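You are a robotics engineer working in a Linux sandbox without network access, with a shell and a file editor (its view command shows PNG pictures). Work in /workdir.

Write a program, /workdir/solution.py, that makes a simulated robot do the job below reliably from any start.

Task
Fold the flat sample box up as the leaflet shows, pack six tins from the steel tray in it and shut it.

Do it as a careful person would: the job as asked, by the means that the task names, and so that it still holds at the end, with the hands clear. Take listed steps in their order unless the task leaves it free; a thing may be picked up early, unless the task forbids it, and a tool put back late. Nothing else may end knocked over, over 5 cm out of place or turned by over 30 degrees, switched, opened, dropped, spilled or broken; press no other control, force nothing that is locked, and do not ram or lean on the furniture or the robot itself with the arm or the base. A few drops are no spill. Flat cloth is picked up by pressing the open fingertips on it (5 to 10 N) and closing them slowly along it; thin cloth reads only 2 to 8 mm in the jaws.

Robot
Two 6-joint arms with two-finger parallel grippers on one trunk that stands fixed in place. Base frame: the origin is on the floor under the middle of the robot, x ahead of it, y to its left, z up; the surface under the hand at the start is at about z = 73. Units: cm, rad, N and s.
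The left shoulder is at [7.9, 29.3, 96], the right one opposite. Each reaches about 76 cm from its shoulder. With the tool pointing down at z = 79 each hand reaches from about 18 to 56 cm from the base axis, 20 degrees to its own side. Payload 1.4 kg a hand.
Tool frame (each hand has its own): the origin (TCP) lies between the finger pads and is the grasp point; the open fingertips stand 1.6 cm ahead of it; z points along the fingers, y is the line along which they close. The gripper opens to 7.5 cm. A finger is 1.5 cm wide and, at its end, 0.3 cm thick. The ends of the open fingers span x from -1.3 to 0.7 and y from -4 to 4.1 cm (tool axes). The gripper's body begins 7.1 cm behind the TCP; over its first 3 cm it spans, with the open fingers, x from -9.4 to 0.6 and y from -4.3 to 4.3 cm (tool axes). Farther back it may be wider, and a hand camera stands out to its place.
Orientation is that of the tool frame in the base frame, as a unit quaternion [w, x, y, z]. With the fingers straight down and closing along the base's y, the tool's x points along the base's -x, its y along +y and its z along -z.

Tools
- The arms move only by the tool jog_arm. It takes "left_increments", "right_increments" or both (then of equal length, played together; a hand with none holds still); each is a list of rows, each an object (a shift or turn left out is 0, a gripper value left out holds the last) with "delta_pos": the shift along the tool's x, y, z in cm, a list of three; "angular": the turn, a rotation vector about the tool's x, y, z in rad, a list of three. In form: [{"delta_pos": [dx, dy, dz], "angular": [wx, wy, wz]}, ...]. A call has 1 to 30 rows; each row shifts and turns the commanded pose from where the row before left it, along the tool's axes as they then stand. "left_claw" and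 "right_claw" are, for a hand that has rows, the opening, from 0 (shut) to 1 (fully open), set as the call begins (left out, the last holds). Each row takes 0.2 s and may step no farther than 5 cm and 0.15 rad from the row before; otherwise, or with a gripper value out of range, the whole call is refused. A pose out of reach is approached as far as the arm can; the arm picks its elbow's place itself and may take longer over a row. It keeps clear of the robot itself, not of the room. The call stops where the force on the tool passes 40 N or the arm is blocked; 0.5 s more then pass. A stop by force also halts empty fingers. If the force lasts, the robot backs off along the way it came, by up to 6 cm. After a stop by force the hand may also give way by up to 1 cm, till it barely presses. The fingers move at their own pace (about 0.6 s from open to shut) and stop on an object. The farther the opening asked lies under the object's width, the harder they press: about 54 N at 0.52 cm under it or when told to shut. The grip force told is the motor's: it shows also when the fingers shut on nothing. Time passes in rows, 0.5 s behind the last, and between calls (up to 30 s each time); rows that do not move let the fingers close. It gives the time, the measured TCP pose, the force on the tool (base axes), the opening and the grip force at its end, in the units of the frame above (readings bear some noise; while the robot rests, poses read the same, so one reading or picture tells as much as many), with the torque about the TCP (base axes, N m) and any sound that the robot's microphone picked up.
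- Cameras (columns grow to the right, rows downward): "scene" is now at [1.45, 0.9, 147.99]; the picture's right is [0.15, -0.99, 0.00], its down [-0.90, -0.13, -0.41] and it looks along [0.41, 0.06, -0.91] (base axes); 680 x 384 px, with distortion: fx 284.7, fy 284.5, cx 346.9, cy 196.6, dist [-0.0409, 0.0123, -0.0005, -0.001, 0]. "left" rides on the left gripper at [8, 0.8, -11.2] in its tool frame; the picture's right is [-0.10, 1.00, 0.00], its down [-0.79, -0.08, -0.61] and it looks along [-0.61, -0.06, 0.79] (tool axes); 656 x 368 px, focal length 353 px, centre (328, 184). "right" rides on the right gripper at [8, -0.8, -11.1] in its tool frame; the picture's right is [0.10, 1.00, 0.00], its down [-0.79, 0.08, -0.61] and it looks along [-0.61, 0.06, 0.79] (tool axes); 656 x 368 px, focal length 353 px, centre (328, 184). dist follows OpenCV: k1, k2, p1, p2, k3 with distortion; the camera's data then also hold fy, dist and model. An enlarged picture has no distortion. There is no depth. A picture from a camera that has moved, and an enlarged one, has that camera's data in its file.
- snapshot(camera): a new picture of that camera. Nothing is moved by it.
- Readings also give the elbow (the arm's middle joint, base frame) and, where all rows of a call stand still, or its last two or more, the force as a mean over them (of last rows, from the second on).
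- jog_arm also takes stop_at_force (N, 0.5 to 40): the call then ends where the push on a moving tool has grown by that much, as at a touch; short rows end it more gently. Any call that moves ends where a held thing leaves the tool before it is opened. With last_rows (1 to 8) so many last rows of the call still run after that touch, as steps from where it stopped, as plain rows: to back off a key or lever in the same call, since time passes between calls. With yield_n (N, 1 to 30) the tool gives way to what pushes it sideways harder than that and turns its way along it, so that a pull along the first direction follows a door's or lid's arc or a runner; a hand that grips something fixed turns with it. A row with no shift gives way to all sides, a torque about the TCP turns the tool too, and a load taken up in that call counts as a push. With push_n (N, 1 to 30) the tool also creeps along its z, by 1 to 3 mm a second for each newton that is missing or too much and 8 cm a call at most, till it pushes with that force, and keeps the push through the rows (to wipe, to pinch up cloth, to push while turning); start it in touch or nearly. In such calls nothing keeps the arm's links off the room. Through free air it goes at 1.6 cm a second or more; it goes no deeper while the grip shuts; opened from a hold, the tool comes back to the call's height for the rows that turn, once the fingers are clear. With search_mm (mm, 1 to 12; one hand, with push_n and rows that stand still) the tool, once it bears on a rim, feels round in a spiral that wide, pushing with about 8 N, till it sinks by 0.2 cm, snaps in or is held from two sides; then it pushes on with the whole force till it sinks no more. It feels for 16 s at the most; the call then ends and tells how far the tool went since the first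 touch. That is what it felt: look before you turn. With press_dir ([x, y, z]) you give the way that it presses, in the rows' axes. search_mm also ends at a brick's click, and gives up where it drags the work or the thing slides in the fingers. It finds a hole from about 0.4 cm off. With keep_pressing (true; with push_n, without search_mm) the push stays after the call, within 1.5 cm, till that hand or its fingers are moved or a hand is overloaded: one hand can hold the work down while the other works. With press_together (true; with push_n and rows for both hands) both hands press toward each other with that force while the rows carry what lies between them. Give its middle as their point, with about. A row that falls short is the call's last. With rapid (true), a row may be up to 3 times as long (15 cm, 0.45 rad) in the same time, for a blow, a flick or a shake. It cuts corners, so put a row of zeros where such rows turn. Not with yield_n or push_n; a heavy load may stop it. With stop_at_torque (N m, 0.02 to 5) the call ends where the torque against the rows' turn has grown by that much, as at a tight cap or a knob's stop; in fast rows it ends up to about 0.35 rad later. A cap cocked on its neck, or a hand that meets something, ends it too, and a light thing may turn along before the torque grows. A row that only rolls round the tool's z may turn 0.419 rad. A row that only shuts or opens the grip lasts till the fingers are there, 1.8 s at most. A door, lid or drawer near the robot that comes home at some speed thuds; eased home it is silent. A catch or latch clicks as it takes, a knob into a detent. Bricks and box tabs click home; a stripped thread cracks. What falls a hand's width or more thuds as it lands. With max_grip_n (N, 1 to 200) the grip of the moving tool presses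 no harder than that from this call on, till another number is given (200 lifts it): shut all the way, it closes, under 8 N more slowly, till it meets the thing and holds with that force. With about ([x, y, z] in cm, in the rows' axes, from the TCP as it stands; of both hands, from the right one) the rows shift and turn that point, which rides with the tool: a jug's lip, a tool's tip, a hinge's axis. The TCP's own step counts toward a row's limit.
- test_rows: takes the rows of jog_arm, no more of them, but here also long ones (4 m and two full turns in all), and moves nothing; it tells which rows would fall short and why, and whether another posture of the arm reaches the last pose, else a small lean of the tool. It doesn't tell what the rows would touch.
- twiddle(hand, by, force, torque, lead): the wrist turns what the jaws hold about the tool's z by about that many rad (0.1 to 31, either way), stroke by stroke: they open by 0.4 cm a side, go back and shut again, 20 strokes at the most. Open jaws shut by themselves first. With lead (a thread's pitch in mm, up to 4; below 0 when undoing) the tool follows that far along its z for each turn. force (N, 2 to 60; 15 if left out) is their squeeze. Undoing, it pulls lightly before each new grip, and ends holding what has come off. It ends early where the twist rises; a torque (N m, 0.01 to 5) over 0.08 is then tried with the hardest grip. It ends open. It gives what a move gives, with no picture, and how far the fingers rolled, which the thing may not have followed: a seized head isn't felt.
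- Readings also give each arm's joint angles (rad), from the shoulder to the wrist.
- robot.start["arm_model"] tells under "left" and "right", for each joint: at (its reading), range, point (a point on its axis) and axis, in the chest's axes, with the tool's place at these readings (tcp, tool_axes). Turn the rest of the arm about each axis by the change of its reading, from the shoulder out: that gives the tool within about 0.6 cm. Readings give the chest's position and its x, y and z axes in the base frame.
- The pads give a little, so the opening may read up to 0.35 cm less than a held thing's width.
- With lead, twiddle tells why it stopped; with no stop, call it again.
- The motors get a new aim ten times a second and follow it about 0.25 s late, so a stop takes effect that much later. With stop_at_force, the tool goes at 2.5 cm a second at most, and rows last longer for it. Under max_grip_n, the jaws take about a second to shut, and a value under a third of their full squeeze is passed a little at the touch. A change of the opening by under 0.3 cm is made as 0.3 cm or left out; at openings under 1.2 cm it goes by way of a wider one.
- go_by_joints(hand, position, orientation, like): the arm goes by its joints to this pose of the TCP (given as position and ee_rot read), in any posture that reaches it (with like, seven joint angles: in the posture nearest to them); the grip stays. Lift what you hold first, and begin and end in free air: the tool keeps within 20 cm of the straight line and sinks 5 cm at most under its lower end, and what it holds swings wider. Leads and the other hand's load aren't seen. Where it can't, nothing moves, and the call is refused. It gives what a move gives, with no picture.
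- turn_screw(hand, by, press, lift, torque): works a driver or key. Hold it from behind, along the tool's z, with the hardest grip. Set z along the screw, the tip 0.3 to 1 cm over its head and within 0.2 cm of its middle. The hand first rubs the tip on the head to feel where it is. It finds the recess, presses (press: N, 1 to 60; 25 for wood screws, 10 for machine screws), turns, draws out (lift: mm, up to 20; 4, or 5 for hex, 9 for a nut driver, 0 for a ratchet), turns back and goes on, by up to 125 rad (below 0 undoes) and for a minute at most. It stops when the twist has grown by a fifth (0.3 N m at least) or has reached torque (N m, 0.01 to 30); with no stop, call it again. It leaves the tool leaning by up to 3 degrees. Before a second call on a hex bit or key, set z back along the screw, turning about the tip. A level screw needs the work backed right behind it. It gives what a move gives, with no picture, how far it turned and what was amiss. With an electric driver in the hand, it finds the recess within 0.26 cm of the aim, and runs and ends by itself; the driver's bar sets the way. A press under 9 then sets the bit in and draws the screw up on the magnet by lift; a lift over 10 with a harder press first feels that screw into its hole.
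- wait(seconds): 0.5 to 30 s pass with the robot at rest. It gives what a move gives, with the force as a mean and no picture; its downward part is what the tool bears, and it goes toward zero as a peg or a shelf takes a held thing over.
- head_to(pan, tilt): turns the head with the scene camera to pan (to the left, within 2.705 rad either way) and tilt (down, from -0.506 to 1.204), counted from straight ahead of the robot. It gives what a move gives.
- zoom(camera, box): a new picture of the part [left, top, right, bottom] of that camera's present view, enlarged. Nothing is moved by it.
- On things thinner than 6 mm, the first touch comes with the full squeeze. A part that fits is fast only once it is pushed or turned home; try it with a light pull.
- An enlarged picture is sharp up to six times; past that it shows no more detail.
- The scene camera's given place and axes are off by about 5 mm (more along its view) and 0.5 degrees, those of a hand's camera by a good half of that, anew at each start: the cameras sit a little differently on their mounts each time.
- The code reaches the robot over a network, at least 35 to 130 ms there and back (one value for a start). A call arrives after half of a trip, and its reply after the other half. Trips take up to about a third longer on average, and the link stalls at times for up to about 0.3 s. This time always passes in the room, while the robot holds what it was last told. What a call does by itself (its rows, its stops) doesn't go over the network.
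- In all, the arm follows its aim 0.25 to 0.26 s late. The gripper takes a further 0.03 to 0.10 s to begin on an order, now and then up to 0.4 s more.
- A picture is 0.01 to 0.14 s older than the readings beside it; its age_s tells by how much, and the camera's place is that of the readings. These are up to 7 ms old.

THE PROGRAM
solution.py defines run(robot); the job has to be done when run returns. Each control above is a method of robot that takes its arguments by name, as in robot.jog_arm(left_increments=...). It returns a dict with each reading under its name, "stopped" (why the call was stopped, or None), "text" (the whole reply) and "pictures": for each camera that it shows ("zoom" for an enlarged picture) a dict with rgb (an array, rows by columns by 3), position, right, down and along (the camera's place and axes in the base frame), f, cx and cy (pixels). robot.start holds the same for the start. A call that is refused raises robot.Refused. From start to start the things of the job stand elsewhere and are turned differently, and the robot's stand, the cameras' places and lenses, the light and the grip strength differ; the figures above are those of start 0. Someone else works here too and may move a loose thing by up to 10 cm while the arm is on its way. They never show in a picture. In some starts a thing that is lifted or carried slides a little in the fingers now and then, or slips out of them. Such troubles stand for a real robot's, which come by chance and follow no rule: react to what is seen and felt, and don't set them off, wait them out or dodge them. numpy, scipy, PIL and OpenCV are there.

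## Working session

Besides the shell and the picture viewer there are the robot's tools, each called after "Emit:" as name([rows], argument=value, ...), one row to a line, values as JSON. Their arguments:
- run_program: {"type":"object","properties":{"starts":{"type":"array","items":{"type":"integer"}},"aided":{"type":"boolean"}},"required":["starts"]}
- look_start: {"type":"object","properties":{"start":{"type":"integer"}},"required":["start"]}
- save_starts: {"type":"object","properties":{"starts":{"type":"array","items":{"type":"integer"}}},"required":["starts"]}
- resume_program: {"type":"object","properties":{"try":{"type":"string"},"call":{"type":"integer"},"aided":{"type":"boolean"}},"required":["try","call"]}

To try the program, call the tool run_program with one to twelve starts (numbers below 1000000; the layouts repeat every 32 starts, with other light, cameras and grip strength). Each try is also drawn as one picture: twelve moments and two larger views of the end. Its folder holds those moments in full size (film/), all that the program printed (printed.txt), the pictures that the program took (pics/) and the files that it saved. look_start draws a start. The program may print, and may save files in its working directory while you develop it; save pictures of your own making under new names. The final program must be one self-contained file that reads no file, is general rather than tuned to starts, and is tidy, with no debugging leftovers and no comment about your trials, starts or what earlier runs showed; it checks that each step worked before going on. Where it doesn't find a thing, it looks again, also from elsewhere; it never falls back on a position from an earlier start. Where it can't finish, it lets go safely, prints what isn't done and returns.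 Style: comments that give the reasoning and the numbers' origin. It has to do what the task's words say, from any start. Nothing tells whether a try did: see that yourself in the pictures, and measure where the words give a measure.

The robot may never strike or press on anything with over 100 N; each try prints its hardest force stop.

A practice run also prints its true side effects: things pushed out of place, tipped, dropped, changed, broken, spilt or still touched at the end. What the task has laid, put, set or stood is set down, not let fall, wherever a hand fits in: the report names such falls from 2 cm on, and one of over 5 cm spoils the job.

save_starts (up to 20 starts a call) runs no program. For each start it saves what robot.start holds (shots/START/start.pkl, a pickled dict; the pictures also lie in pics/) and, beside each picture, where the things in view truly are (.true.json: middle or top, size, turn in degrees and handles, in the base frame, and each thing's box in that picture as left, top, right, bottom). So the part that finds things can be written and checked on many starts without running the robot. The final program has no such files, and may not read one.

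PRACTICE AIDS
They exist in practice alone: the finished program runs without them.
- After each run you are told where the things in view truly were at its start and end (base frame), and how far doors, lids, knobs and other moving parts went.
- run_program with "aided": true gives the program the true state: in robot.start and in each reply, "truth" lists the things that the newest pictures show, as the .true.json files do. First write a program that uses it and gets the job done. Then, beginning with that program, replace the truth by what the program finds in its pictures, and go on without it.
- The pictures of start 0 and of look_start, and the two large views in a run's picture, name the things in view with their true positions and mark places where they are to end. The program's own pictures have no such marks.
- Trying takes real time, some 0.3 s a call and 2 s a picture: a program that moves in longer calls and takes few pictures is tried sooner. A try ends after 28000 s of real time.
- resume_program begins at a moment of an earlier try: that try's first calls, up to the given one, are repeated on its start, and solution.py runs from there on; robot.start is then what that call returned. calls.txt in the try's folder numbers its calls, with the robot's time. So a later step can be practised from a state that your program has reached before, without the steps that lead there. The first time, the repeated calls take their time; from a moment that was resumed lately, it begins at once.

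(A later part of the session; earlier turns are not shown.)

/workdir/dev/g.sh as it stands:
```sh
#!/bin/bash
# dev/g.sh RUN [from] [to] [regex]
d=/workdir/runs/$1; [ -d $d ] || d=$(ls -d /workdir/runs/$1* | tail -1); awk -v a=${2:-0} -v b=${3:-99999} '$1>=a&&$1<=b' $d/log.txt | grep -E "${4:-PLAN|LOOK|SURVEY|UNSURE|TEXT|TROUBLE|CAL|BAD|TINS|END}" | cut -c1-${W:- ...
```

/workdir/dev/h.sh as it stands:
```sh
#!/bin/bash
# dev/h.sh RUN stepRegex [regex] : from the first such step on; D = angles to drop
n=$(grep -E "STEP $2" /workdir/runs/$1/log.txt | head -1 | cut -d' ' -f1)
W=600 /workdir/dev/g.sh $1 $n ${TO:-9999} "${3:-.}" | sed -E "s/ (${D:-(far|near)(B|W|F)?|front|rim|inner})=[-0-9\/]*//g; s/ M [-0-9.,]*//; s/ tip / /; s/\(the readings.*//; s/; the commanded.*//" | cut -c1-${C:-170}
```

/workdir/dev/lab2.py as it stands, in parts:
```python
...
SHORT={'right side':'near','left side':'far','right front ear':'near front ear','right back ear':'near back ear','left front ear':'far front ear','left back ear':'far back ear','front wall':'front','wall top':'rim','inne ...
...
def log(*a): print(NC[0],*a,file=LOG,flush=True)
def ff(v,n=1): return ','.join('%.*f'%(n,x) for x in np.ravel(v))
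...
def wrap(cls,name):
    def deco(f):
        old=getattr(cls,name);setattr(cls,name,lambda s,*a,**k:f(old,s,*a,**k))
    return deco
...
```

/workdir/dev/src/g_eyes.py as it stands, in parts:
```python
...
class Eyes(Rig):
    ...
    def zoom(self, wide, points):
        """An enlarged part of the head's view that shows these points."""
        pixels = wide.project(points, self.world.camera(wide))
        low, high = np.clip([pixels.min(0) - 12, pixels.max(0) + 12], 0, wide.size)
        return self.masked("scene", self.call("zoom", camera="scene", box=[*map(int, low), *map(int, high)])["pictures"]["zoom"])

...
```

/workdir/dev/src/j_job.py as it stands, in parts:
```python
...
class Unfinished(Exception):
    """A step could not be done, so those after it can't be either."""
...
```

```bash
cd /workdir; cat dev/src/g_eyes.py | sed -n 1,140p
```

```text
HEAD_POSES = [(-0.2, 1.1), (0.25, 1.0), (-0.55, 0.95)]  # pan and tilt; the first shows box and tray alike
TIN_COUNT = 6
# The lid's wings come down to 8.7 cm from the middle and its flap to v = 5.9. These spots
# keep about a centimetre from them and between the tins, and more between the rows for a finger.
SPOTS = np.array([[u, v, CARD + TIN_HEIGHT / 2] for v in (-3.3, 2.6) for u in (5.55, 0, -5.55)])
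CLEAR_LID = 0.55  # the score from which a round patch is taken for a tin
CLEARLY = 6  # the lead in score by which one reading of a picture must beat another


class Eyes(Rig):
    """Looks that tell where things are and what a step has done to the card."""

    def __init__(self, robot):
        super().__init__(robot)
        self.shapes = [{}]  # what the creases may have become since the last look, the likeliest first
        self.calibrated, self.worked = set(), set()  # hands and creases
        self.head = None
        self.first_sight = None  # the head's first view, and the box's pose in it
        self.world.put_box(frame(rot(Z * rad(BEST_PLACE[2])), [*BEST_PLACE[:2], TABLE_Z]), 20)  # that is: anywhere

    def snap(self, camera):
        return self.masked(camera, self.call("snapshot", camera=camera)["pictures"][camera])

    def zoom(self, wide, points):
        """An enlarged part of the head's view that shows these points."""
        pixels = wide.project(points, self.world.camera(wide))
        low, high = np.clip([pixels.min(0) - 12, pixels.max(0) + 12], 0, wide.size)
        return self.masked("scene", self.call("zoom", camera="scene", box=[*map(int, low), *map(int, high)])["pictures"]["zoom"])

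    def masked(self, camera, picture):
        """A view in which the robot's plate and the tins in the box and in the hand hide the card."""
        view = self.world.view(camera, picture)
        view.bare = view.hidden.copy()
        if camera == "scene":
            view.hide(box_corners((5, PLATE_FRONT), (-45, 45), (PLATE_TOP,)), self.world.camera(view), grow=2)
        tins = [apply(self.world.box(), middle) for middle in self.room.packed]
        for middle in tins + [apply(self.world.tool(hand), TIN_GRIP) for hand in self.carrying]:
            view.hide(Drum(middle).corners(), self.world.camera(view), grow=4)
        return view

    def expect(self, shape, *others):
        """The creases are about to be bent. They may end in this shape, short of it, beyond it or in one of the others."""
        now = self.world.angles()
        self.worked.update(shape)
        count = 1 + int(max(abs(angle - now[name]) for name, angle in shape.items()) / 15)
        self.shapes = [{name: now[name] + share * (angle - now[name]) for name, angle in shape.items()}
                       for share in (*np.linspace(1, 0, count + 1), 1 + 1 / count)] + list(others)

    def weigh(self, view, worlds):
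        """The world that explains a view best, and whether it does so clearly. In a tie the first wins."""
        fits = [world.fit(view) for world in worlds]
        fits[0].score += CLEARLY / 2
        best = max(fits, key=lambda fit: fit.score)
        return best, not any(fit.differs(best) and fit.score > best.score - CLEARLY for fit in fits)

    def check(self, hand):
        """Just before a touch: place the box anew by this hand's camera, so that the arm's errors cancel."""
        view, box = self.snap(hand), self.world.box()
        usual, slack, nudged = (self.world.supposing({}, box, shift, wander=1.5) for shift in (0.6, 0.3, 2.0))
        fit = usual.fit(view)
        if not fit.sure:  # the arm may be farther off than usual, or the box, unless it is held
            slack.doubt(hand + "_play", SLACK)
            others = [world.fit(view) for world in ([slack] if self.held else [slack, nudged])]
            fit = max(fit, *others, key=lambda fit: (fit.good, fit.score))
        if fit.good:
            self.world = fit.world
            moved, turned = gap_between(box, self.world.box())
            if moved > 2.5 or turned > rad(7):
                raise Trouble("the box has moved")
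            return view
        # Some views show few edges; then it must do that the green is about where it should be.
        card, wrong = self.world.silhouette(view)
        if wrong > (0.3 if self.held else 0.15) * card + 6:
            raise Trouble("the box is not as it was")
        return view

    def look(self, hand):
        """See what a step has done: by this hand's camera if that leaves no doubt, else by the head's."""
        fit, clear = self.weigh(self.snap(hand), [self.world.supposing(shape, self.world.box(), 1.0) for shape in self.shapes])
        if fit.good and clear:
            self.world, self.shapes = fit.world, [{}]
        else:
            self.survey()

    def survey(self):
        """With both hands out of the way, find the box and all else anew by the head's camera."""
        for hand in HANDS:
            self.park(hand)
        found = False
        for pan, tilt in HEAD_POSES:
            if self.head != (pan, tilt):
                self.call("head_to", pan=pan, tilt=tilt)
                self.head = pan, tilt
                self.world.doubt("scene_mount", [0.1] * 6)
            wide = self.snap("scene")
            close = self.place_box(wide)
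            if close:
                found = True
                self.room.standing = find_standing(wide, self.world.camera(wide), self.world.frames()) or self.room.standing
                # The edge is sought before the box comes near it, but with all that is known of the camera by now.
                first, box = self.first_sight = self.first_sight or (wide, self.world.box())
                self.room.put_edge(find_table_edge(first, self.world.camera(first), box))
                if self.count_tins(wide, close) >= TIN_COUNT:
                    return
        if not found:
            raise Trouble("the box is not to be seen")

    def place_box(self, wide):
        """Find the box by its outline, then its pose and shape by its edges in an enlarged view. Gives that view, or None."""
        before = self.world
        placed = [find_box(wide, before.camera(wide), {**before.angles(), **shape}, before.box(), np.arange(-64, 65, 4))
                  for shape in self.shapes]
        worlds = [before.supposing(shape, pose, 0.8) for shape, (pose, _) in zip(self.shapes, placed)]
        areas = np.array([area for _, area in placed])
        self.world = worlds[areas.argmax()]
        likely = [world for world, area in zip(worlds, areas) if area >= areas.max() - 0.12 * abs(areas.max())]
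        close = self.zoom(wide, np.vstack([place_cuts(world.frames(), slice(None))[0] for world in likely]))
        fit = self.weigh(close, worlds)[0]
        for name in sorted(self.worked):  # a crease whose panels aren't where they should be may stand at any angle
            if fit.doubts(name):
                others = [fit.world.supposing({name: angle}, fit.world.box()).fit(close) for angle in range(-10, 141, 15)]
                best = max(others, key=lambda other: other.score)
                fit = best if best.score > fit.score + CLEARLY else fit
        self.world = fit.world if fit.good else before
        if not fit.good:
            return None
        self.shapes = [{}]
        return close

    def count_tins(self, wide, close):
        """Note which tins are packed, which are loose, and where the tray stands. Gives their number."""
        box, room = self.world.box(), self.room
        if self.world.angles()["back"] > 20:  # the raised lid hides them, and they are all in by then
            return TIN_COUNT

        def outside(at):
            return NET["floor"].outside(apply(inverse(box), at))
```

```bash
cd /workdir; C=200 dev/h.sh 069_start48 "shutting" "STEP|PLAN|LOOK|SURVEY|UNSURE|TEXT|TROUBLE|BAD|check" | head -90
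```

```text
813 STEP shutting the lid t=1238 real=1993
813 PLAN right m-0.5 z 0.2,0.2,-1.0 | at -1,3,4 z 0.3,-0.6,-0.7
816 check l 84/105 w0/230 s69 box 40.7,-22.1,4.9 39.1,-22.1,5.0 flap=57
822 check r 49/55 w0/208 s42 box 40.3,-22.1,4.8 39.1,-22.1,5.0 flap=58/57
835 SURVEY  185/201 w6/540 s171 box 40.7,-22.2,5.6 39.1,-22.1,5.0 back=38/38 flap=48/46
835 STEP shutting the lid t=1285 real=2090
835 PLAN right m-0.7 z 0.5,0.7,-0.5 | at 3,8,7 z -0.1,-0.7,-0.7 | left m-0.1 z 0.3,-0.2,-1.0
837 check l 62/76 w0/321 s51 box 40.9,-22.3,5.8 39.1,-22.1,5.0 back=39 flap=47/46
843 check r 30/38 w3/29 s22 box 40.8,-22.3,5.0 39.2,-22.2,5.0 back=38 flap=46/46
853 check l 39/53 w10/109 s23 box 41.5,-23.1,4.9 39.1,-22.1,5.0 back=91/90 lid=55/54 flap=46/46
872 SURVEY  165/179 w9/333 s150 r98 box 41.4,-22.5,5.7 39.8,-22.4,5.0 back=49/50 lid=47/45 flap=45/45
872 STEP shutting the lid t=1340 real=2202
872 PLAN right m0.7 z 0.3,0.7,-0.7 | at 3,8,7 z -0.1,-0.7,-0.7 | left m-0.1 z 0.3,-0.2,-1.0
874 check l 62/71 w0/296 s55 box 41.3,-22.6,6.6 39.8,-22.4,5.0 back=49 lid=47/45 flap=45
885 check r 25/25 w3/96 s21 box 41.2,-23.2,4.3 39.8,-22.8,5.0 back=47 lid=48/45 flap=45/45
895 check l 31/44 w12/99 s14 box 41.7,-23.9,4.7 39.8,-22.8,5.0 back=92/83 lid=56/64 flap=46/45
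915 SURVEY  170/184 w11/327 s154 r103 box 41.7,-23.8,7.0 40.1,-23.7,7.0 back=49/51 lid=49/47 flap=45/45
915 STEP shutting the lid t=1397 real=2280
915 PLAN right m0.4 z 0.5,0.6,-0.6 | at -0,8,7 z -0.1,-0.7,-0.7 | left m-0.3 z 0.3,-0.3,-0.9
917 check l 56/60 w6/177 s50 box 41.7,-23.8,7.0 40.1,-23.7,7.0 back=49 lid=48/47 flap=45/45
923 check r 32/36 w1/109 s26 box 41.7,-24.1,6.4 40.1,-24.0,6.0 back=48 lid=50/47 flap=45/45
933 check l 41/68 w3/88 s20 box 41.7,-24.2,6.6 40.1,-24.0,6.0 back=88/83 lid=60/65 flap=45/45
951 SURVEY  164/181 w12/322 s145 r-12 box 42.0,-24.4,7.9 40.4,-24.3,8.0 back=49/51 lid=50/49 flap=45/45
951 STEP shutting the lid t=1449 real=2356
951 PLAN right m0.4 z 0.5,0.6,-0.6 | at -0,8,7 z -0.1,-0.7,-0.7 | left m-0.3 z 0.3,-0.3,-0.9
953 check l 57/61 w6/184 s50 box 41.9,-24.2,7.9 40.4,-24.3,8.0 back=50 lid=50/49 flap=45/45
962 check r 36/45 w4/104 s25 box 41.7,-24.9,8.0 40.4,-24.6,7.0 back=48 lid=51/48 flap=45/45
972 check l 38/62 w9/135 s15 box 42.9,-25.6,1.8 40.6,-24.3,2.0 back=88/83 lid=58/63 flap=45/45
992 SURVEY  165/179 w13/323 s147 r92 box 42.7,-23.2,1.8 41.0,-23.2,2.0 back=50/51 lid=51/50 flap=-3/-6
992 STEP shutting the lid t=1505 real=2442
992 PLAN right m0.7 z 0.3,0.7,-0.7 | at 0,8,7 z -0.0,-0.7,-0.7 | left m-0.3 z 0.3,-0.3,-0.9
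994 check l 54/59 w0/336 s50 box 42.8,-23.3,2.3 41.0,-23.2,2.0 back=51 lid=50/50 flap=-4
1000 check r 26/26 w7/110 s20 box 42.8,-23.9,1.3 41.0,-23.4,1.0 back=49 lid=52/49 flap=-4/-6
1010 check l BAD 10/28 w26/84 s-16 box 42.8,-23.9,1.3 41.0,-23.4,1.0 back=89/83 lid=59/64 flap=-4/-6
1010 TROUBLE the box is not as it was ['shut_lid', 'close_lid', 'close', 'check']
1018 SURVEY  163/177 w11/324 s146 r-97 box 42.7,-23.4,1.4 41.0,-23.4,1.0 back=49/51 lid=51/50 flap=-4/-6
1018 STEP shutting the lid t=1545 real=2499
1018 PLAN right m0.7 z 0.3,0.7,-0.7 | at 0,8,7 z -0.0,-0.7,-0.7 | left m-0.3 z 0.3,-0.3,-0.9
1020 check l 58/61 w0/335 s55 box 42.7,-23.5,1.8 41.0,-23.4,1.0 back=50 lid=50/50 flap=-4
1026 check r 26/26 w4/108 s22 box 42.7,-24.0,0.8 41.0,-23.6,1.0 back=48 lid=52/49 flap=-5/-6
1036 check l BAD 16/25 w27/122 s-5 box 42.7,-24.0,0.8 41.0,-23.6,1.0 back=89/83 lid=59/65 flap=-5/-6
1055 SURVEY  167/176 w14/333 s153 r-22 box 42.8,-25.7,2.0 41.2,-25.7,2.0 back=50/51 lid=51/51 flap=-4/-6
1055 STEP shutting the lid t=1597 real=2591
1055 PLAN right m0.7 z 0.3,0.7,-0.7 | at 0,8,7 z -0.0,-0.7,-0.7 | left m-0.4 z 0.5,-0.2,-0.9
1057 check l 57/60 w0/333 s54 box 42.7,-25.9,2.5 41.2,-25.7,2.0 back=50 lid=51/51 flap=-4/-6
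1063 check r 25/26 w6/111 s20 box 42.8,-26.3,1.6 41.2,-25.8,2.0 back=49 lid=52/50 flap=-5/-6
1073 check l 55/78 w2/169 s37 box 43.3,-26.1,2.0 41.2,-25.8,2.0 back=84/83 lid=63/64 flap=-4/-6
1092 SURVEY  160/171 w18/341 s142 r-90 box 43.5,-29.1,6.3 41.9,-29.1,6.0 back=51/51 lid=52/52 flap=-3/-5
1092 STEP shutting the lid t=1649 real=2667
1092 PLAN right m0.4 z 0.5,0.6,-0.6 | at 0,8,7 z 0.3,-0.6,-0.7 | left m-1.2 z 0.5,-0.3,-0.8
1094 check l 77/93 w0/330 s65 box 43.6,-29.1,6.5 41.9,-29.1,6.0 back=51 lid=52/52 flap=-4/-5
1100 check r 38/43 w1/127 s32 box 43.7,-29.2,5.7 41.9,-29.3,6.0 back=50 lid=53/52 flap=-5/-5
1110 check l 49/65 w6/146 s33 box 43.7,-29.4,6.1 41.9,-29.2,6.0 back=85/84 lid=64/66 flap=-5/-5
1128 SURVEY  160/174 w18/352 s140 r-71 box 44.3,-30.9,10.4 42.7,-30.9,10.0 back=52/52 lid=53/53 flap=-4/-6
```

View /workdir/runs/069_start48/film.png

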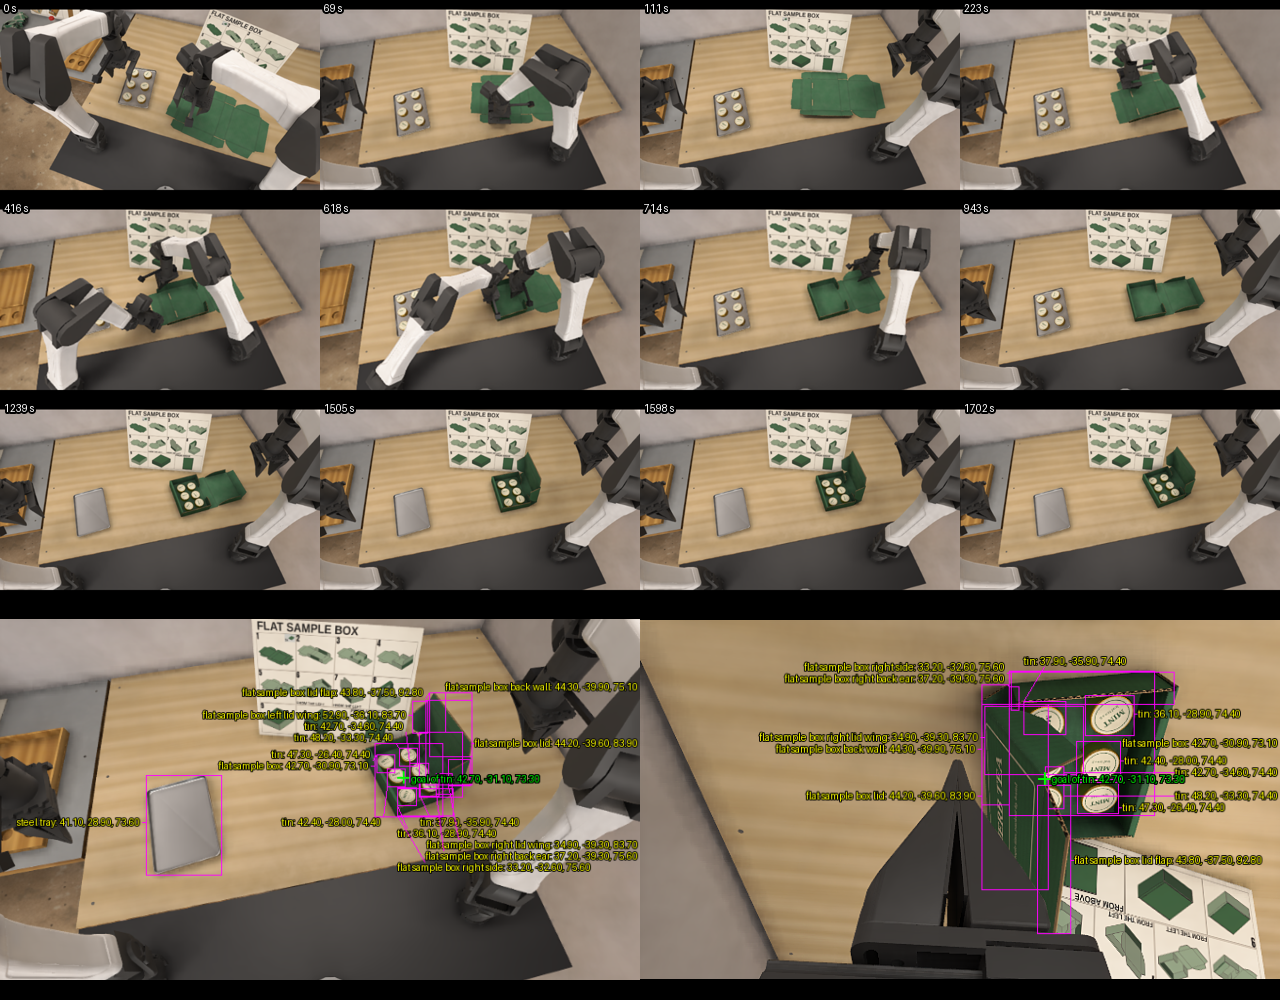

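```bash
cd /workdir; W=200 dev/g.sh 069_start48 843 872 . | sed -E 's/ (far|near)(B|W|F)?=[-0-9\/]*//g; s/ (front|rim|inner)=[-0-9\/]*//g' | cut -c1-150; echo; W=200 dev/g.sh 069_start48 895 912 . | sed -E 's/ (far|near)(B|W|F)?=[-0-9\/]*//g; s/ (front|rim|inner)=[-0-9\/]*//g' | cut -c1-150; grep -i "true\|wing\|flap" runs/069_start48/printed.txt | head -5; ls runs/069_start48
```

```text
843 check r 30/38 w3/29 s22 box 40.8,-22.3,5.0 39.2,-22.2,5.0 back=38 flap=46/46
844 r tip -2.9,-21.0,6.2 z 0.50,0.67,-0.54 e -0.4,-0.0,-0.1 F -1,2,2 M -0.04,0.07,0.08 w 0.0 38
845 r tip -2.5,-15.4,11.0 z 0.49,0.68,-0.54 e -0.4,-0.2,-0.3 F 2,-5,-3 M -0.04,0.02,0.03 w 0.0 38
846 r tip -2.2,-10.8,13.1 z 0.49,0.69,-0.53 e -0.1,-0.1,-0.3 F 3,-5,-3 M -0.10,0.05,0.01 w 0.0 38
847 r tip -2.6,-5.9,13.5 z 0.50,0.67,-0.54 e 0.0,-0.1,-0.2 F 2,-5,-3 M 0.06,-0.07,-0.03 w 0.0 38
848 r tip -2.4,-3.7,12.4 z 0.50,0.60,-0.62 e 0.1,-0.3,-0.1 F 1,-3,-2 M 0.01,-0.08,0.05 w 0.0 38
849 r tip -2.5,-1.5,10.9 z 0.49,0.55,-0.67 e 0.1,-0.2,-0.2 F 2,-4,-1 M -0.01,-0.02,0.09 w 0.0 37
850 l tip 2.8,13.6,6.8 z -0.05,-0.65,-0.76 e -0.2,0.4,-0.4 F 7,-4,-3 M 0.07,0.03,0.05 w 0.0 37
851 r tip -2.6,-0.4,9.8 z 0.50,0.52,-0.69 e 0.1,0.1,0.1 F 3,-3,-0 M 0.06,-0.03,0.02 w 0.0 38
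852 l tip -2.0,12.8,7.6 z 0.26,-0.16,-0.95 e 0.1,0.3,-0.4 F -3,5,0 M -0.08,-0.00,-0.04 w 0.0 38
853 check l 39/53 w10/109 s23 box 41.5,-23.1,4.9 39.1,-22.1,5.0 back=91/90 lid=55/54 flap=46/46
854 l tip -2.2,10.4,7.6 z 0.26,-0.16,-0.95 e -0.1,0.4,-0.3 F -4,7,-0 M -0.01,0.01,-0.06 w 0.0 38
855 l tip -2.2,9.6,7.6 z 0.25,-0.13,-0.96 e -0.2,1.4,-0.6 F -4,12,-1 M -0.17,0.02,-0.03 w 0.0 38
856 l tip -2.2,9.4,7.8 z 0.25,-0.13,-0.96 e -0.3,2.2,-0.8 F 5,1,1 M -0.07,0.12,-0.07 w 0.0 37
857 l tip -2.3,8.1,7.0 z 0.25,-0.15,-0.95 e -0.4,2.6,-1.0 F -5,12,-1 M -0.14,-0.04,-0.00 w 0.0 38
858 l tip -2.1,6.5,6.9 z 0.26,-0.19,-0.95 e -0.4,2.1,-0.8 F 2,-1,-1 M 0.07,0.00,-0.08 w 0.0 37
859 l tip -2.0,5.9,6.6 z 0.26,-0.19,-0.95 e -0.3,1.6,-0.6 F 2,0,2 M 0.05,-0.01,-0.07 w 0.0 38
860 r tip -2.9,-0.0,9.1 z 0.49,0.50,-0.71 e -0.0,0.4,0.1 F -4,-0,2 M 0.11,-0.04,0.00 w 0.0 38
860 l tip -2.0,6.0,5.7 z 0.27,-0.18,-0.95 e -0.1,1.2,-0.7 F 4,-6,0 M 0.05,-0.01,-0.02 w 0.0 38
861 r tip -2.5,-0.1,8.6 z 0.50,0.48,-0.73 e -0.0,0.4,0.4 F -3,-1,6 M 0.11,0.01,0.05 w 0.0 38
861 l tip -2.1,6.6,5.8 z 0.26,-0.16,-0.95 e -0.1,1.4,-0.8 F -6,12,-1 M -0.05,-0.07,0.02 w 0.0 38
862 r tip -2.5,0.1,7.7 z 0.50,0.45,-0.73 e 0.1,0.4,0.5 F -2,-4,9 M 0.08,-0.02,0.04 w 0.0 38
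862 l tip -2.2,6.8,5.8 z 0.25,-0.15,-0.96 e -0.2,1.8,-1.0 F -8,15,-2 M 0.03,0.01,-0.04 w 0.0 38
863 r tip -2.4,0.1,7.5 z 0.50,0.45,-0.74 e 0.2,0.4,0.3 F -3,-2,8 M 0.11,-0.04,0.06 w 0.0 38
864 l tip -2.1,10.7,8.4 z 0.26,-0.16,-0.95 e -0.1,0.3,-0.5 F 1,-4,-1 M -0.04,0.01,0.04 w 0.0 37
865 r tip -2.5,0.2,7.0 z 0.51,0.43,-0.75 e 0.1,0.2,0.1 F 3,-1,0 M 0.07,-0.01,0.07 w 0.0 37
866 r tip -2.5,0.6,5.7 z 0.50,0.44,-0.75 e 0.1,0.3,0.2 F -1,0,6 M -0.04,0.02,0.05 w 0.0 38
867 r tip -2.5,0.7,8.6 z 0.50,0.43,-0.75 e -0.0,0.1,-0.1 F -0,0,-3 M 0.01,-0.10,-0.00 w 0.0 38
868 r tip -2.3,-4.4,17.3 z 0.49,0.42,-0.76 e 0.2,0.1,-0.3 F -2,1,-2 M -0.03,0.04,-0.09 w 0.0 37
869 l tip -6.2,61.9,24.5 z 0.00,0.02,-1.00 e 0.0,0.1,0.1 F 2,0,-0 M 0.08,-0.04,0.06 w 0.0 38
870 r tip -11.4,-21.8,24.5 z -0.01,-0.00,-1.00 e 0.0,0.3,0.1 F -2,2,-3 M 0.01,-0.01,-0.06 w 0.0 38
872 SURVEY  165/179 w9/333 s150 r98 box 41.4,-22.5,5.7 39.8,-22.4,5.0 back=49/50 lid=47/45 flap=45/45
872 TINS 6 edge 21.0 tray 42,29,7 stand ['57,-52,95,7'] loose 0 packed ['5.3,2.6', '-5.8,2.5', '-5.5,-3.3', '4.9,-3.0', '0.2,2.4', '-0.7,-3.2']
872 STEP shutting the lid t=1340 real=2202
872 PLAN right m0.7 z 0.3,0.7,-0.7 | at 3,8,7 z -0.1,-0.7,-0.7 | left m-0.1 z 0.3,-0.2,-1.0

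895 check l 31/44 w12/99 s14 box 41.7,-23.9,4.7 39.8,-22.8,5.0 back=92/83 lid=56/64 flap=46/45
896 l tip -2.1,10.2,7.7 z 0.26,-0.17,-0.95 e 0.0,0.2,-0.4 F -6,10,-0 M -0.08,-0.00,-0.03 w 0.0 38
897 l tip -2.2,9.2,7.9 z 0.26,-0.15,-0.95 e -0.1,0.8,-0.6 F 7,-8,-2 M 0.03,0.06,-0.08 w 0.0 37
898 l tip -2.3,8.7,7.2 z 0.25,-0.14,-0.96 e -0.3,1.6,-0.6 F -1,7,1 M 0.01,0.08,-0.12 w 0.0 38
899 l tip -2.2,8.1,7.0 z 0.25,-0.15,-0.95 e -0.4,2.0,-0.7 F 4,-3,-1 M 0.02,-0.00,-0.02 w 0.0 38
900 l tip -2.3,7.3,6.8 z 0.26,-0.17,-0.95 e -0.5,2.0,-0.7 F -3,11,-0 M 0.07,0.03,-0.13 w 0.0 38
901 l tip -2.5,7.0,5.8 z 0.25,-0.16,-0.96 e -0.6,2.2,-1.1 F -1,5,-2 M -0.04,0.00,-0.05 w 0.0 38
902 l tip -2.0,5.9,6.7 z 0.27,-0.20,-0.94 e -0.3,1.4,-0.8 F 2,-2,2 M 0.06,-0.05,-0.04 w 0.0 38
903 r tip -2.7,-0.2,8.8 z 0.25,0.53,-0.81 e -0.3,0.3,0.1 F -3,2,2 M 0.09,0.06,0.02 w 0.0 38
903 l tip -2.0,6.1,6.2 z 0.27,-0.20,-0.94 e -0.1,1.0,-0.5 F 6,-7,-0 M 0.06,0.02,-0.05 w 0.0 38
904 r tip -2.6,0.0,8.4 z 0.25,0.52,-0.82 e -0.4,0.4,0.2 F -0,-2,5 M 0.05,0.01,0.03 w 0.0 38
904 l tip -2.4,7.3,5.6 z 0.26,-0.15,-0.95 e 0.0,1.2,-0.6 F -3,10,-1 M -0.12,0.03,-0.01 w 0.0 38
905 r tip -2.5,0.2,7.7 z 0.26,0.50,-0.82 e -0.5,0.4,0.4 F -2,-4,10 M 0.12,-0.03,0.08 w 0.0 38
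905 l tip -3.1,8.6,4.5 z 0.23,-0.09,-0.97 e -0.7,3.1,-1.9 F 5,-4,-6 M 0.00,0.06,-0.01 w 0.0 38
906 r tip -2.5,0.2,7.4 z 0.26,0.50,-0.83 e -0.5,0.5,0.3 F -6,-2,7 M 0.11,0.01,0.01 w 0.0 37
907 l tip -2.3,10.9,8.1 z 0.26,-0.15,-0.95 e -0.2,0.5,-0.8 F -0,-2,-2 M 0.04,-0.01,0.04 w 0.0 38
908 r tip -2.3,0.2,7.0 z 0.27,0.49,-0.83 e -0.2,0.3,0.2 F -0,-0,3 M 0.04,0.03,0.02 w 0.0 38
909 r tip -2.3,0.8,5.7 z 0.27,0.48,-0.83 e 0.0,0.5,0.3 F 0,-0,6 M -0.02,0.06,0.03 w 0.0 38
910 r tip -2.5,0.8,8.3 z 0.25,0.48,-0.84 e 0.0,0.2,-0.2 F 1,-1,-3 M 0.04,-0.06,0.00 w 0.0 38
911 r tip -2.5,-4.6,17.1 z 0.25,0.47,-0.84 e -0.0,-0.1,-0.3 F -1,-0,-3 M -0.04,-0.02,-0.03 w 0.0 38
912 l tip -6.8,63.0,24.5 z 0.01,0.01,-1.00 e -0.2,0.3,0.0 F 4,1,1 M 0.03,-0.03,0.02 w 0.0 38
While folding the far wing in: stopped in row 3 (right hand): the force on the tool passed its limit at 40 N (the readings are from after the stop); the commanded pose is now the measured one.
calls.txt
film
film.png
log.txt
looks.pkl
pics
printed.txt
snap.pkl
solution.py
```

```bash
cd /workdir; D="(far|near)(B|F)?|front|rim|inner" C=200 dev/h.sh 069_start58 "shutting" "STEP|PLAN|LOOK|SURVEY|UNSURE|TEXT|TROUBLE|BAD|check" | head -50;  D="(far|near)(B|F)?|front|rim|inner" C=200 dev/h.sh 069_start48 "shutting" "SURVEY|check l" | head -8
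```

```text
848 STEP shutting the lid t=1233 real=1977
848 PLAN right m-0.5 z 0.2,0.2,-1.0 | at -1,3,4 z 0.3,-0.6,-0.7
851 check l 100/123 w0/243 s83 box 42.1,-23.0,2.3 41.7,-22.8,3.0 flap=54 farW=94 nearW=95
858 check r 55/61 w0/191 s48 box 41.5,-23.1,2.6 41.7,-22.8,3.0 flap=55/56 farW=93 nearW=94
871 SURVEY  176/193 w0/534 s165 box 41.9,-22.8,2.6 41.6,-22.8,3.0 back=38/38 flap=46/46 farW=94/94 nearW=95/95
871 STEP shutting the lid t=1281 real=2072
871 PLAN right m-0.8 z 0.5,0.7,-0.5 | at 0,8,7 z -0.0,-0.7,-0.7 | left m-0.3 z 0.3,-0.3,-0.9
873 check l 65/77 w0/367 s55 box 41.9,-23.6,2.2 41.6,-22.8,3.0 back=38 flap=46/46 farW=94 nearW=95/95
879 check r 23/33 w1/39 s14 box 42.0,-23.6,2.3 41.6,-22.8,3.0 back=38 flap=46/46 farW=94 nearW=95/95
889 check l 45/52 w1/95 s38 box 42.4,-23.5,1.8 41.6,-22.7,3.0 back=89/90 lid=58/57 flap=47/46 farW=94/94 nearW=95/95
908 SURVEY  160/178 w0/320 s145 r-73 box 42.6,-22.6,4.6 42.4,-22.5,5.0 back=50/51 lid=47/46 flap=42/41 farW=93/94 nearW=95/95
908 STEP shutting the lid t=1334 real=2176
908 PLAN right m0.7 z 0.3,0.7,-0.7 | at -0,8,7 z -0.1,-0.7,-0.7 | left m-0.3 z 0.3,-0.3,-0.9
910 check l 64/69 w1/191 s59 box 42.8,-23.5,3.7 42.4,-22.5,5.0 back=50 lid=47/46 flap=41 farW=93 nearW=95/95
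917 check r 26/26 w0/105 s24 box 42.1,-23.2,3.1 42.4,-22.6,5.0 back=49 lid=48/46 flap=42/41 farW=92 nearW=95/95
927 check l 57/65 w7/119 s46 box 42.9,-23.4,3.8 42.4,-22.0,5.0 back=88/83 lid=59/64 flap=43/41 farW=93/92 nearW=95/92
946 SURVEY  159/176 w0/311 s145 r-74 box 43.3,-22.3,5.9 43.0,-22.3,6.0 back=50/51 lid=49/48 flap=41/41 farW=91/92 nearW=93/92
946 STEP shutting the lid t=1385 real=2250
946 PLAN right m0.7 z 0.3,0.7,-0.7 | at -0,8,7 z -0.1,-0.7,-0.7 | left m-0.3 z 0.3,-0.3,-0.9
948 check l 61/66 w1/188 s56 box 43.4,-23.2,4.9 43.0,-22.3,6.0 back=50 lid=49/48 flap=41/41 farW=91 nearW=93/92
954 check r 26/26 w0/106 s25 box 43.1,-23.2,4.6 43.0,-22.7,6.0 back=50 lid=50/48 flap=41/41 farW=91 nearW=93/92
964 check l 53/74 w4/97 s35 box 43.5,-24.0,4.8 43.1,-22.7,6.0 back=87/83 lid=62/66 flap=42/41 farW=91/91 nearW=93/91
975 TEXT ['stopped in row 1 (left hand): the force on the tool passed its limit at 50 N 
975 TROUBLE stopped in row 1 (left hand): the force on the tool passed its limit at 50 N 
985 SURVEY  164/179 w0/346 s152 r97 box 43.5,-23.0,8.1 43.3,-22.9,9.0 back=52/50 lid=45/48 flap=-1/-6 farW=91/91 nearW=90/91
985 STEP shutting the lid t=1439 real=2327
985 PLAN right m0.7 z 0.3,0.7,-0.7 | at 0,8,7 z -0.1,-0.7,-0.7 | left m-0.3 z 0.3,-0.3,-0.9
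987 check l 65/71 w0/413 s59 box 43.9,-23.8,8.0 43.3,-22.9,9.0 back=51 lid=47/48 flap=-2 farW=91 nearW=90/91
996 check r 21/22 w13/100 s12 box 43.9,-24.1,7.4 43.3,-22.9,9.0 back=50 lid=48/48 flap=-3/-6 farW=91 nearW=91/91
1006 check l 35/38 w3/144 s30 box 44.0,-24.0,8.7 43.2,-22.7,9.0 back=86/83 lid=62/65 flap=-3/-6 farW=91 nearW=90/93
1025 SURVEY  155/169 w0/347 s144 r3 box 43.9,-24.8,10.5 43.7,-24.8,11.0 back=52/51 lid=49/50 flap=-4/-6 farW=91/91 nearW=91/93
1025 STEP shutting the lid t=1492 real=2407
1025 PLAN right m0.4 z 0.5,0.6,-0.6 | at 0,8,7 z -0.1,-0.7,-0.7 | left m-0.4 z 0.0,-0.3,-1.0
1027 check l 67/71 w0/424 s62 box 44.2,-25.8,10.4 43.7,-24.8,11.0 back=51 lid=50/50 flap=-5/-6 farW=91 nearW=92/93
1034 check r 37/37 w0/118 s35 box 43.9,-25.2,10.7 43.7,-24.8,11.0 back=51 lid=51/50 flap=-5/-6 farW=90 nearW=92/93
1044 check l 41/51 w0/82 s32 box 44.4,-25.5,9.5 43.7,-24.8,11.0 back=84/84 lid=67/68 flap=-4/-6 farW=90 nearW=91/92
1064 SURVEY  156/171 w1/340 s143 r-26 box 44.6,-25.9,11.0 44.3,-25.8,11.0 back=51/52 lid=52/51 flap=-5/-6 farW=90/90 nearW=91/92
1064 STEP shutting the lid t=1551 real=2493
1064 PLAN right m0.4 z 0.5,0.6,-0.6 | at 0,8,7 z 0.2,-0.6,-0.7 | left m-0.5 z 0.5,-0.3,-0.8
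1066 check l 87/98 w0/369 s78 box 44.6,-26.5,10.3 44.3,-25.8,11.0 back=51 lid=52/51 flap=-5 farW=90/90 nearW=92/92
1076 check r 37/38 w0/124 s35 box 44.9,-26.8,10.1 44.4,-26.2,11.0 back=50 lid=53/51 flap=-5/-6 farW=90 nearW=92/92
1086 check l 58/61 w3/138 s52 box 44.5,-26.2,10.6 44.2,-25.6,12.0 back=83/83 lid=66/66 flap=-5/-6 farW=90 nearW=91/91
1104 SURVEY  152/171 w7/348 s134 r-25 box 45.0,-27.2,16.2 44.8,-27.2,17.0 back=51/52 lid=52/52 flap=-5/-6 farW=89/89 nearW=91/91
1104 STEP shutting the lid t=1605 real=2582
1104 PLAN slide right at 10,3,4 z 0.2,-0.3,-0.9 | at 10,3,8 z 0.2,-0.3,-0.9 to 41.0,-21.0,6.0
1106 check r 34/41 w0/137 s28 box 44.8,-27.4,15.8 44.8,-27.2,17.0 back=51 lid=53/52 flap=-5 farW=89/89 nearW=91
1115 SURVEY  152/169 w36/390 s112 r109 box 40.4,-22.1,8.1 40.1,-22.0,8.0 back=43/41 lid=48/50 flap=-5/-6 farW=87/87 nearW=90/91
1115 PLAN right m0.7 z 0.3,0.7,-0.7 | at 0,8,7 z -0.1,-0.7,-0.7 | left m0.0 z -0.0,-0.3,-1.0
1117 check l 66/71 w0/420 s61 box 40.4,-22.6,7.6 40.1,-22.0,8.0 back=42 lid=49 flap=-6/-6 farW=87 nearW=91
1125 check r 21/21 w5/92 s17 box 40.4,-22.9,7.4 40.1,-22.0,8.0 back=41 lid=50/50 flap=-6/-6 farW=87 nearW=91/91
816 check l 84/105 w0/230 s69 box 40.7,-22.1,4.9 39.1,-22.1,5.0 flap=57 farW=96 nearW=95
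835 SURVEY  185/201 w6/540 s171 box 40.7,-22.2,5.6 39.1,-22.1,5.0 back=38/38 flap=48/46 farW=96/96 nearW=95/95
837 check l 62/76 w0/321 s51 box 40.9,-22.3,5.8 39.1,-22.1,5.0 back=39 flap=47/46 farW=96 nearW=95/95
853 check l 39/53 w10/109 s23 box 41.5,-23.1,4.9 39.1,-22.1,5.0 back=91/90 lid=55/54 flap=46/46 farW=95 nearW=95/95
872 SURVEY  165/179 w9/333 s150 r98 box 41.4,-22.5,5.7 39.8,-22.4,5.0 back=49/50 lid=47/45 flap=45/45 farW=95/96 nearW=95/95
874 check l 62/71 w0/296 s55 box 41.3,-22.6,6.6 39.8,-22.4,5.0 back=49 lid=47/45 flap=45 farW=95/96 nearW=95
895 check l 31/44 w12/99 s14 box 41.7,-23.9,4.7 39.8,-22.8,5.0 back=92/83 lid=56/64 flap=46/45 farW=93 nearW=95/92
915 SURVEY  170/184 w11/327 s154 r103 box 41.7,-23.8,7.0 40.1,-23.7,7.0 back=49/51 lid=49/47 flap=45/45 farW=92/93 nearW=92/92
```

```bash
cd /workdir; cat dev/mk.sh dev/res.py; ls dev; cat dev/stop.py 2>/dev/null | cut -c1-200
```

```text
#!/bin/bash
# dev build: dev/mk.sh [extra files]; final: dev/mk.sh final
cd /workdir
if [ "$1" = final ]; then cat dev/src/*.py > solution.py; else cat dev/src/*.py dev/lab2.py $(for e in "$@"; do echo dev/$e.py; done) > solution.py; fi
python3 -c "import ast;ast.parse(open('solution.py').read())"; python3 -m pyflakes solution.py 2>/dev/null | head
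# python3 dev/res.py run call -> dev/resume.py
import pickle,sys,glob,zlib,base64
d=pickle.load(open(glob.glob('/workdir/runs/%s*/snap.pkl'%sys.argv[1])[0],'rb'))[int(sys.argv[2])]
open('/workdir/dev/resume.py','w').write('RESUME=(%s,%r)\n'%(sys.argv[2],base64.b64encode(zlib.compress(d))))
an1.py
an2.py
an3.py
cyc.py
e1.py
e10.py
e11.py
e12.py
e13.py
e14.py
e15.py
e16.py
e17.py
e18.py
e19.py
e2.py
e20.py
e3.py
e4.py
e5.py
e6.py
e7.py
e8.py
e9.py
ed.py
edge.py
f.sh
fake.py
fitc.py
fitk.py
g.sh
h.sh
kin.py
l.sh
lab.py
lab2.py
lib0.py
lib1.py
load.py
map.py
mk.sh
mont.py
off.py
old_wings.txt
ov.py
p.sh
pinch.py
plan1.py
plan10.py
plan2.py
plan3.py
plan4.py
plan5.py
plan6.py
plan7.py
plan8.py
plan9.py
reach.py
rect.py
replay.py
res.py
resume.py
rp.py
selfc.py
selfc2.py
selfc3.py
settle.py
spy.py
src
src_bak_054
src_bak_065
src_bak_066
src_bak_068
src_bak_069
src_bak_pre_eyes
standing.pkl
stop.py
summ.py
t.py
tabs.py
tins.py
top.py
tops.py
why.py
x1.py
STOP='folding the far back'
```

```bash
cd /workdir; cat dev/spy.py; cat > dev/spy2.py <<'E'

SPY=[False]
@wrap(Hands,'close')
def _(old,s,*a):
    SPY[0]=True
    try: old(s,*a)
    finally: SPY[0]=False
    raise Unfinished('spy')
@wrap(Rig,'play')
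def _(old,s,paths,*a,**k):
    r=old(s,paths,*a,**k)
    if SPY[0] and not s.held:
        p=s.robot.snapshot(camera='left');q=s.robot.zoom(camera='scene',box=[330,90,510,230])
        t={SHORT.get(t['name'][16:],t['name']):t for x in (p,q) for t in x['truth']}
        log('SPY',*['%s=%.0f'%(k,t[k]['now']) for k in ('back','lid','flap','near wing','far wing','front') if k in t],ff(t['flat sample box']['centre']) if 'flat sample box' in t else '')
        cv2.imwrite('spy_%d_l.png'%NC[0],p['pictures']['left']['rgb'][...,::-1]);cv2.imwrite('spy_%d_s.png'%NC[0],q['pictures']['zoom']['rgb'][...,::-1])
    return r
E
python3 dev/res.py 069_start48 835; dev/mk.sh resume spy2; sed -n 834,838p runs/069_start48/calls.txt | cut -c1-150
```

```text
SPY=[0]
def peek(s,cam='scene'):
    r=s.call('snapshot',camera=cam);a=TRUTH.get('a',{})
    LOOKS.append((NC[0],cam,{},b'',{}))
    log('PEEK',ff(TRUTH.get('b',[])),' '.join('%s=%.0f'%(sh(k),a[k]) for k in CREASES if k in a and abs(a[k])>1.5))
@wrap(Rig,'play')
def _(old,s,paths,speed,*a,**kw):
    try: return old(s,paths,speed,*a,**kw)
    finally:
        if SPY[0] and SPY[0] in paths: peek(s)
834 1285.2 s snapshot
835 1285.8 s zoom
836 1292.1 s jog_arm
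837 1292.2 s snapshot
838 1293.4 s jog_arm
```

Emit:
resume_program(try="069_start48", call=835, aided=true)

```text
start 48: the program ran to its end; ended at 1350 s after 75 calls; force stops 2, the hardest at 40 N; side effects: none; picture: runs/070_start48/film.png
truly, at the start (base frame, cm): flat sample box middle [37.0, -8.8, 73.1], turned 172.0 degrees; tin middle [48.2, 33.6, 74.5], turned -41.0 degrees; flat sample box inside top [36.9, -9.0, 73.3], turned 172.0 degrees; tin middle [40.6, 32.7, 74.5], turned -87.0 degrees; tin middle [49.1, 26.1, 74.5], turned -18.0 degrees; tin middle [34.0, 24.2, 74.5], turned -110.0 degrees; tin middle [33.1, 31.8, 74.5], turned -133.0 degrees; tin middle [41.6, 25.1, 74.5], turned -64.0 degrees; flat sample box right front ear middle [26.4, 3.0, 73.1], turned to -0.0 degrees (shut 90.0, open 0.0); flat sample box right side middle [25.0, -7.1, 73.1], turned to 0.0 degrees (shut 90.0, open 0.0); steel tray middle [41.1, 28.9, 73.6], turned -83.0 degrees; flat sample box front wall middle [38.4, 1.2, 73.1], turned to -0.0 degrees (shut 90.0, open 0.0); flat sample box wall top middle [38.8, 4.0, 73.1], turned to -0.0 degrees (shut 90.0, open 0.0); flat sample box inner wall middle [39.2, 6.7, 73.1], turned to -0.0 degrees (shut 90.0, open 0.0); flat sample box right back ear middle [23.5, -17.1, 73.1], turned to 0.0 degrees (shut 90.0, open 0.0); flat sample box back wall middle [35.5, -18.9, 73.1], turned to -0.0 degrees (shut 90.0, open 0.0)
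truly, at the end (base frame, cm): flat sample box middle [39.4, -22.0, 73.1], turned -176.0 degrees; tin middle [44.5, -24.7, 74.4], turned -80.0 degrees; flat sample box inside top [39.5, -22.1, 73.3], turned -176.0 degrees; tin middle [39.0, -25.3, 74.4], turned 18.0 degrees; tin middle [34.2, -25.8, 74.4], turned -1.0 degrees; tin middle [44.5, -18.9, 74.4], turned -74.0 degrees; tin middle [39.6, -19.8, 74.4], turned -88.0 degrees; tin middle [33.5, -19.9, 74.4], turned -47.0 degrees; flat sample box lid flap middle [39.9, -29.3, 92.4], turned to 44.2 degrees (shut 90.0, open 0.0); flat sample box right lid wing middle [31.0, -30.5, 84.1], turned to 95.0 degrees (shut 90.0, open 0.0); flat sample box lid middle [40.1, -31.8, 84.1], turned to 46.1 degrees (shut 90.0, open 0.0); flat sample box right back ear middle [33.1, -29.8, 75.6], turned to 89.2 degrees (shut 90.0, open 0.0); flat sample box left lid wing middle [49.0, -29.3, 84.1], turned to 95.8 degrees (shut 90.0, open 0.0); flat sample box back wall middle [40.1, -31.2, 75.1], turned to 51.1 degrees (shut 90.0, open 0.0); steel tray middle [41.1, 28.9, 73.6], turned -83.0 degrees; flat sample box right side middle [29.8, -22.6, 75.6], turned to 89.6 degrees (shut 90.0, open 0.0)
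truly, parts that move: flat sample box right front ear turns from 90 (shut) to 0 (open) degrees: -0 at the start, -12.1 to 142.9 on the way, 89.6 at the end; flat sample box right side turns from 90 (shut) to 0 (open) degrees: 0 at the start, 0 to 142.2 on the way, 89.6 at the end; flat sample box front wall turns from 90 (shut) to 0 (open) degrees: -0 at the start, -5.6 to 92.7 on the way, 89.4 at the end; flat sample box wall top turns from 90 (shut) to 0 (open) degrees: -0 at the start, -0.5 to 103.4 on the way, 93.6 at the end; flat sample box inner wall turns from 90 (shut) to 0 (open) degrees: -0 at the start, -0 to 110.4 on the way, 85.6 at the end; flat sample box right back ear turns from 90 (shut) to 0 (open) degrees: 0 at the start, -12.3 to 167.1 on the way, 89.2 at the end; flat sample box back wall turns from 90 (shut) to 0 (open) degrees: -0 at the start, -1.4 to 90.6 on the way, 51.1 at the end; flat sample box lid flap turns from 90 (shut) to 0 (open) degrees: 0 at the start, 0 to 110.6 on the way, 44.2 at the end
Failed at spy. Not done: shutting the lid.
```

```bash
cd /workdir; W=200 dev/g.sh 070_start48 850 999 . | sed -E 's/ (far|near)(B|W|F)?=[-0-9\/]*//g; s/ (front|rim|inner)=[-0-9\/]*//g; s/ M [-0-9.,]*//' | cut -c1-150; ls runs/070_start48
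```

```text
850 l tip 2.9,13.6,6.8 z -0.05,-0.65,-0.76 e -0.2,0.4,-0.5 F 7,-5,-2 w 0.0 38
850 SPY back=90 lid=43 flap=46 near wing=95 39.1,-22.2,73.1
851 r tip -2.5,-0.3,9.7 z 0.50,0.52,-0.69 e 0.1,0.2,-0.0 F -4,0,3 w 0.0 38
851 SPY back=90 lid=54 flap=46 near wing=95 39.1,-22.0,73.1
852 l tip -2.1,12.8,7.6 z 0.26,-0.16,-0.95 e 0.0,0.3,-0.4 F 4,-6,-2 w 0.0 38
852 SPY back=90 lid=54 flap=46 near wing=95 39.1,-22.0,73.1
853 check l 43/56 w6/117 s30 box 41.0,-22.3,4.7 39.1,-22.0,5.0 back=89/90 lid=55/54 flap=47/46
854 l tip -2.1,10.4,7.7 z 0.26,-0.16,-0.95 e 0.0,0.4,-0.4 F -5,7,-1 w 0.0 38
854 SPY back=90 lid=54 flap=46 near wing=95 39.1,-22.0,73.1
855 l tip -2.2,9.0,7.8 z 0.26,-0.15,-0.95 e -0.0,0.9,-0.5 F -5,9,1 w 0.0 38
855 SPY back=90 lid=54 flap=47 near wing=95 39.1,-22.0,73.1
856 l tip -2.2,8.6,6.8 z 0.25,-0.13,-0.96 e -0.2,1.7,-0.7 F -5,14,-0 w 0.0 38
856 SPY back=90 lid=54 flap=63 near wing=95 39.1,-22.0,73.1
857 l tip -2.2,8.3,6.8 z 0.26,-0.14,-0.96 e -0.3,2.3,-1.1 F -1,7,-1 w 0.0 38
857 SPY back=90 lid=54 flap=68 near wing=95 39.2,-22.0,73.1
858 l tip -2.2,7.1,6.8 z 0.26,-0.17,-0.95 e -0.3,2.2,-0.9 F -6,15,-0 w 0.0 37
858 SPY back=90 lid=54 flap=86 near wing=95 39.2,-22.0,73.1
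859 l tip -2.1,6.1,6.5 z 0.26,-0.18,-0.95 e -0.3,2.0,-0.8 F -4,10,0 w 0.0 38
859 SPY back=90 lid=54 flap=100 near wing=95 39.3,-22.0,73.1
860 r tip -2.6,-0.3,9.2 z 0.50,0.50,-0.71 e 0.1,0.2,0.2 F -2,-2,4 w 0.0 38
860 l tip -2.1,6.0,5.9 z 0.26,-0.18,-0.95 e -0.3,1.7,-0.8 F 5,-6,0 w 0.0 38
860 SPY back=89 lid=59 flap=104 near wing=95 39.3,-22.1,73.1
861 r tip -2.5,-0.0,8.6 z 0.50,0.47,-0.72 e 0.1,0.3,0.4 F -2,-4,7 w 0.0 38
861 l tip -2.2,6.5,5.7 z 0.26,-0.16,-0.95 e -0.3,1.8,-1.0 F 0,1,-2 w 0.0 38
861 SPY lid=63 flap=101 near wing=95 39.4,-22.1,73.1
862 r tip -2.4,0.2,7.7 z 0.50,0.46,-0.74 e 0.1,0.4,0.4 F -4,-2,8 w 0.0 38
862 l tip -2.2,6.5,5.9 z 0.26,-0.16,-0.95 e -0.3,1.9,-1.0 F -4,9,-2 w 0.0 38
862 SPY lid=70 flap=103 near wing=95 39.4,-22.1,73.1
863 r tip -2.4,0.1,7.6 z 0.50,0.45,-0.74 e 0.2,0.4,0.4 F -3,-2,8 w 0.0 38
863 SPY lid=70 flap=102 near wing=95 39.4,-22.1,73.1
864 l tip -2.1,10.7,8.4 z 0.27,-0.16,-0.95 e 0.0,0.3,-0.6 F 5,-6,-1 w 0.0 38
864 SPY lid=75 flap=57 near wing=95 39.4,-22.1,73.1
865 r tip -2.6,0.1,7.0 z 0.50,0.43,-0.75 e 0.1,0.2,0.2 F -1,0,3 w 0.0 38
865 SPY lid=75 flap=56 near wing=95 39.4,-22.1,73.1
866 r tip -2.5,0.6,5.7 z 0.50,0.43,-0.75 e 0.1,0.1,0.2 F -0,-4,7 w 0.0 38
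866 SPY lid=85 flap=40 near wing=95 39.4,-22.1,73.1
867 r tip -2.5,0.6,8.5 z 0.50,0.43,-0.75 e 0.0,0.0,-0.2 F 0,-0,-3 w 0.0 38
867 SPY lid=69 flap=44 near wing=95 39.5,-22.0,73.1
868 r tip -2.2,-4.4,17.4 z 0.50,0.42,-0.76 e 0.2,0.1,-0.2 F 4,-1,-1 w 0.0 38
868 SPY lid=52 flap=44 near wing=95 39.4,-22.0,73.1
869 l tip -2.3,11.2,7.9 z 0.27,-0.15,-0.95 e -0.2,0.4,-0.5 F 3,-6,-0 w 0.0 38
870 l tip -3.0,11.6,12.7 z 0.27,-0.16,-0.95 e 0.1,0.3,-0.6 F 6,-7,0 w 0.0 38
871 r tip -2.2,-4.2,17.3 z 0.49,0.42,-0.76 e -0.0,0.1,-0.2 F -2,0,-0 w 0.0 38
872 r tip -4.1,-6.0,21.6 z 0.49,0.41,-0.77 e 0.0,0.1,-0.2 F 2,-2,-2 w 0.0 38
873 l tip -6.1,61.3,24.5 z 0.01,0.02,-1.00 e -0.1,0.3,0.1 F 4,0,1 w 0.0 38
874 r tip -10.8,-22.8,24.4 z -0.01,0.00,-1.00 e 0.1,0.1,-0.0 F -4,3,-2 w 0.0 38
874 END real=1927
calls.txt
film
film.png
log.txt
looks.pkl
pics
printed.txt
snap.pkl
solution.py
spy_850_l.png
spy_850_s.png
spy_851_l.png
spy_851_s.png
spy_852_l.png
spy_852_s.png
spy_854_l.png
spy_854_s.png
spy_855_l.png
spy_855_s.png
spy_856_l.png
spy_856_s.png
spy_857_l.png
spy_857_s.png
spy_858_l.png
spy_858_s.png
spy_859_l.png
spy_859_s.png
spy_860_l.png
spy_860_s.png
spy_861_l.png
spy_861_s.png
spy_862_l.png
spy_862_s.png
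spy_863_l.png
spy_863_s.png
spy_864_l.png
spy_864_s.png
spy_865_l.png
spy_865_s.png
spy_866_l.png
spy_866_s.png
spy_867_l.png
spy_867_s.png
spy_868_l.png
spy_868_s.png
```

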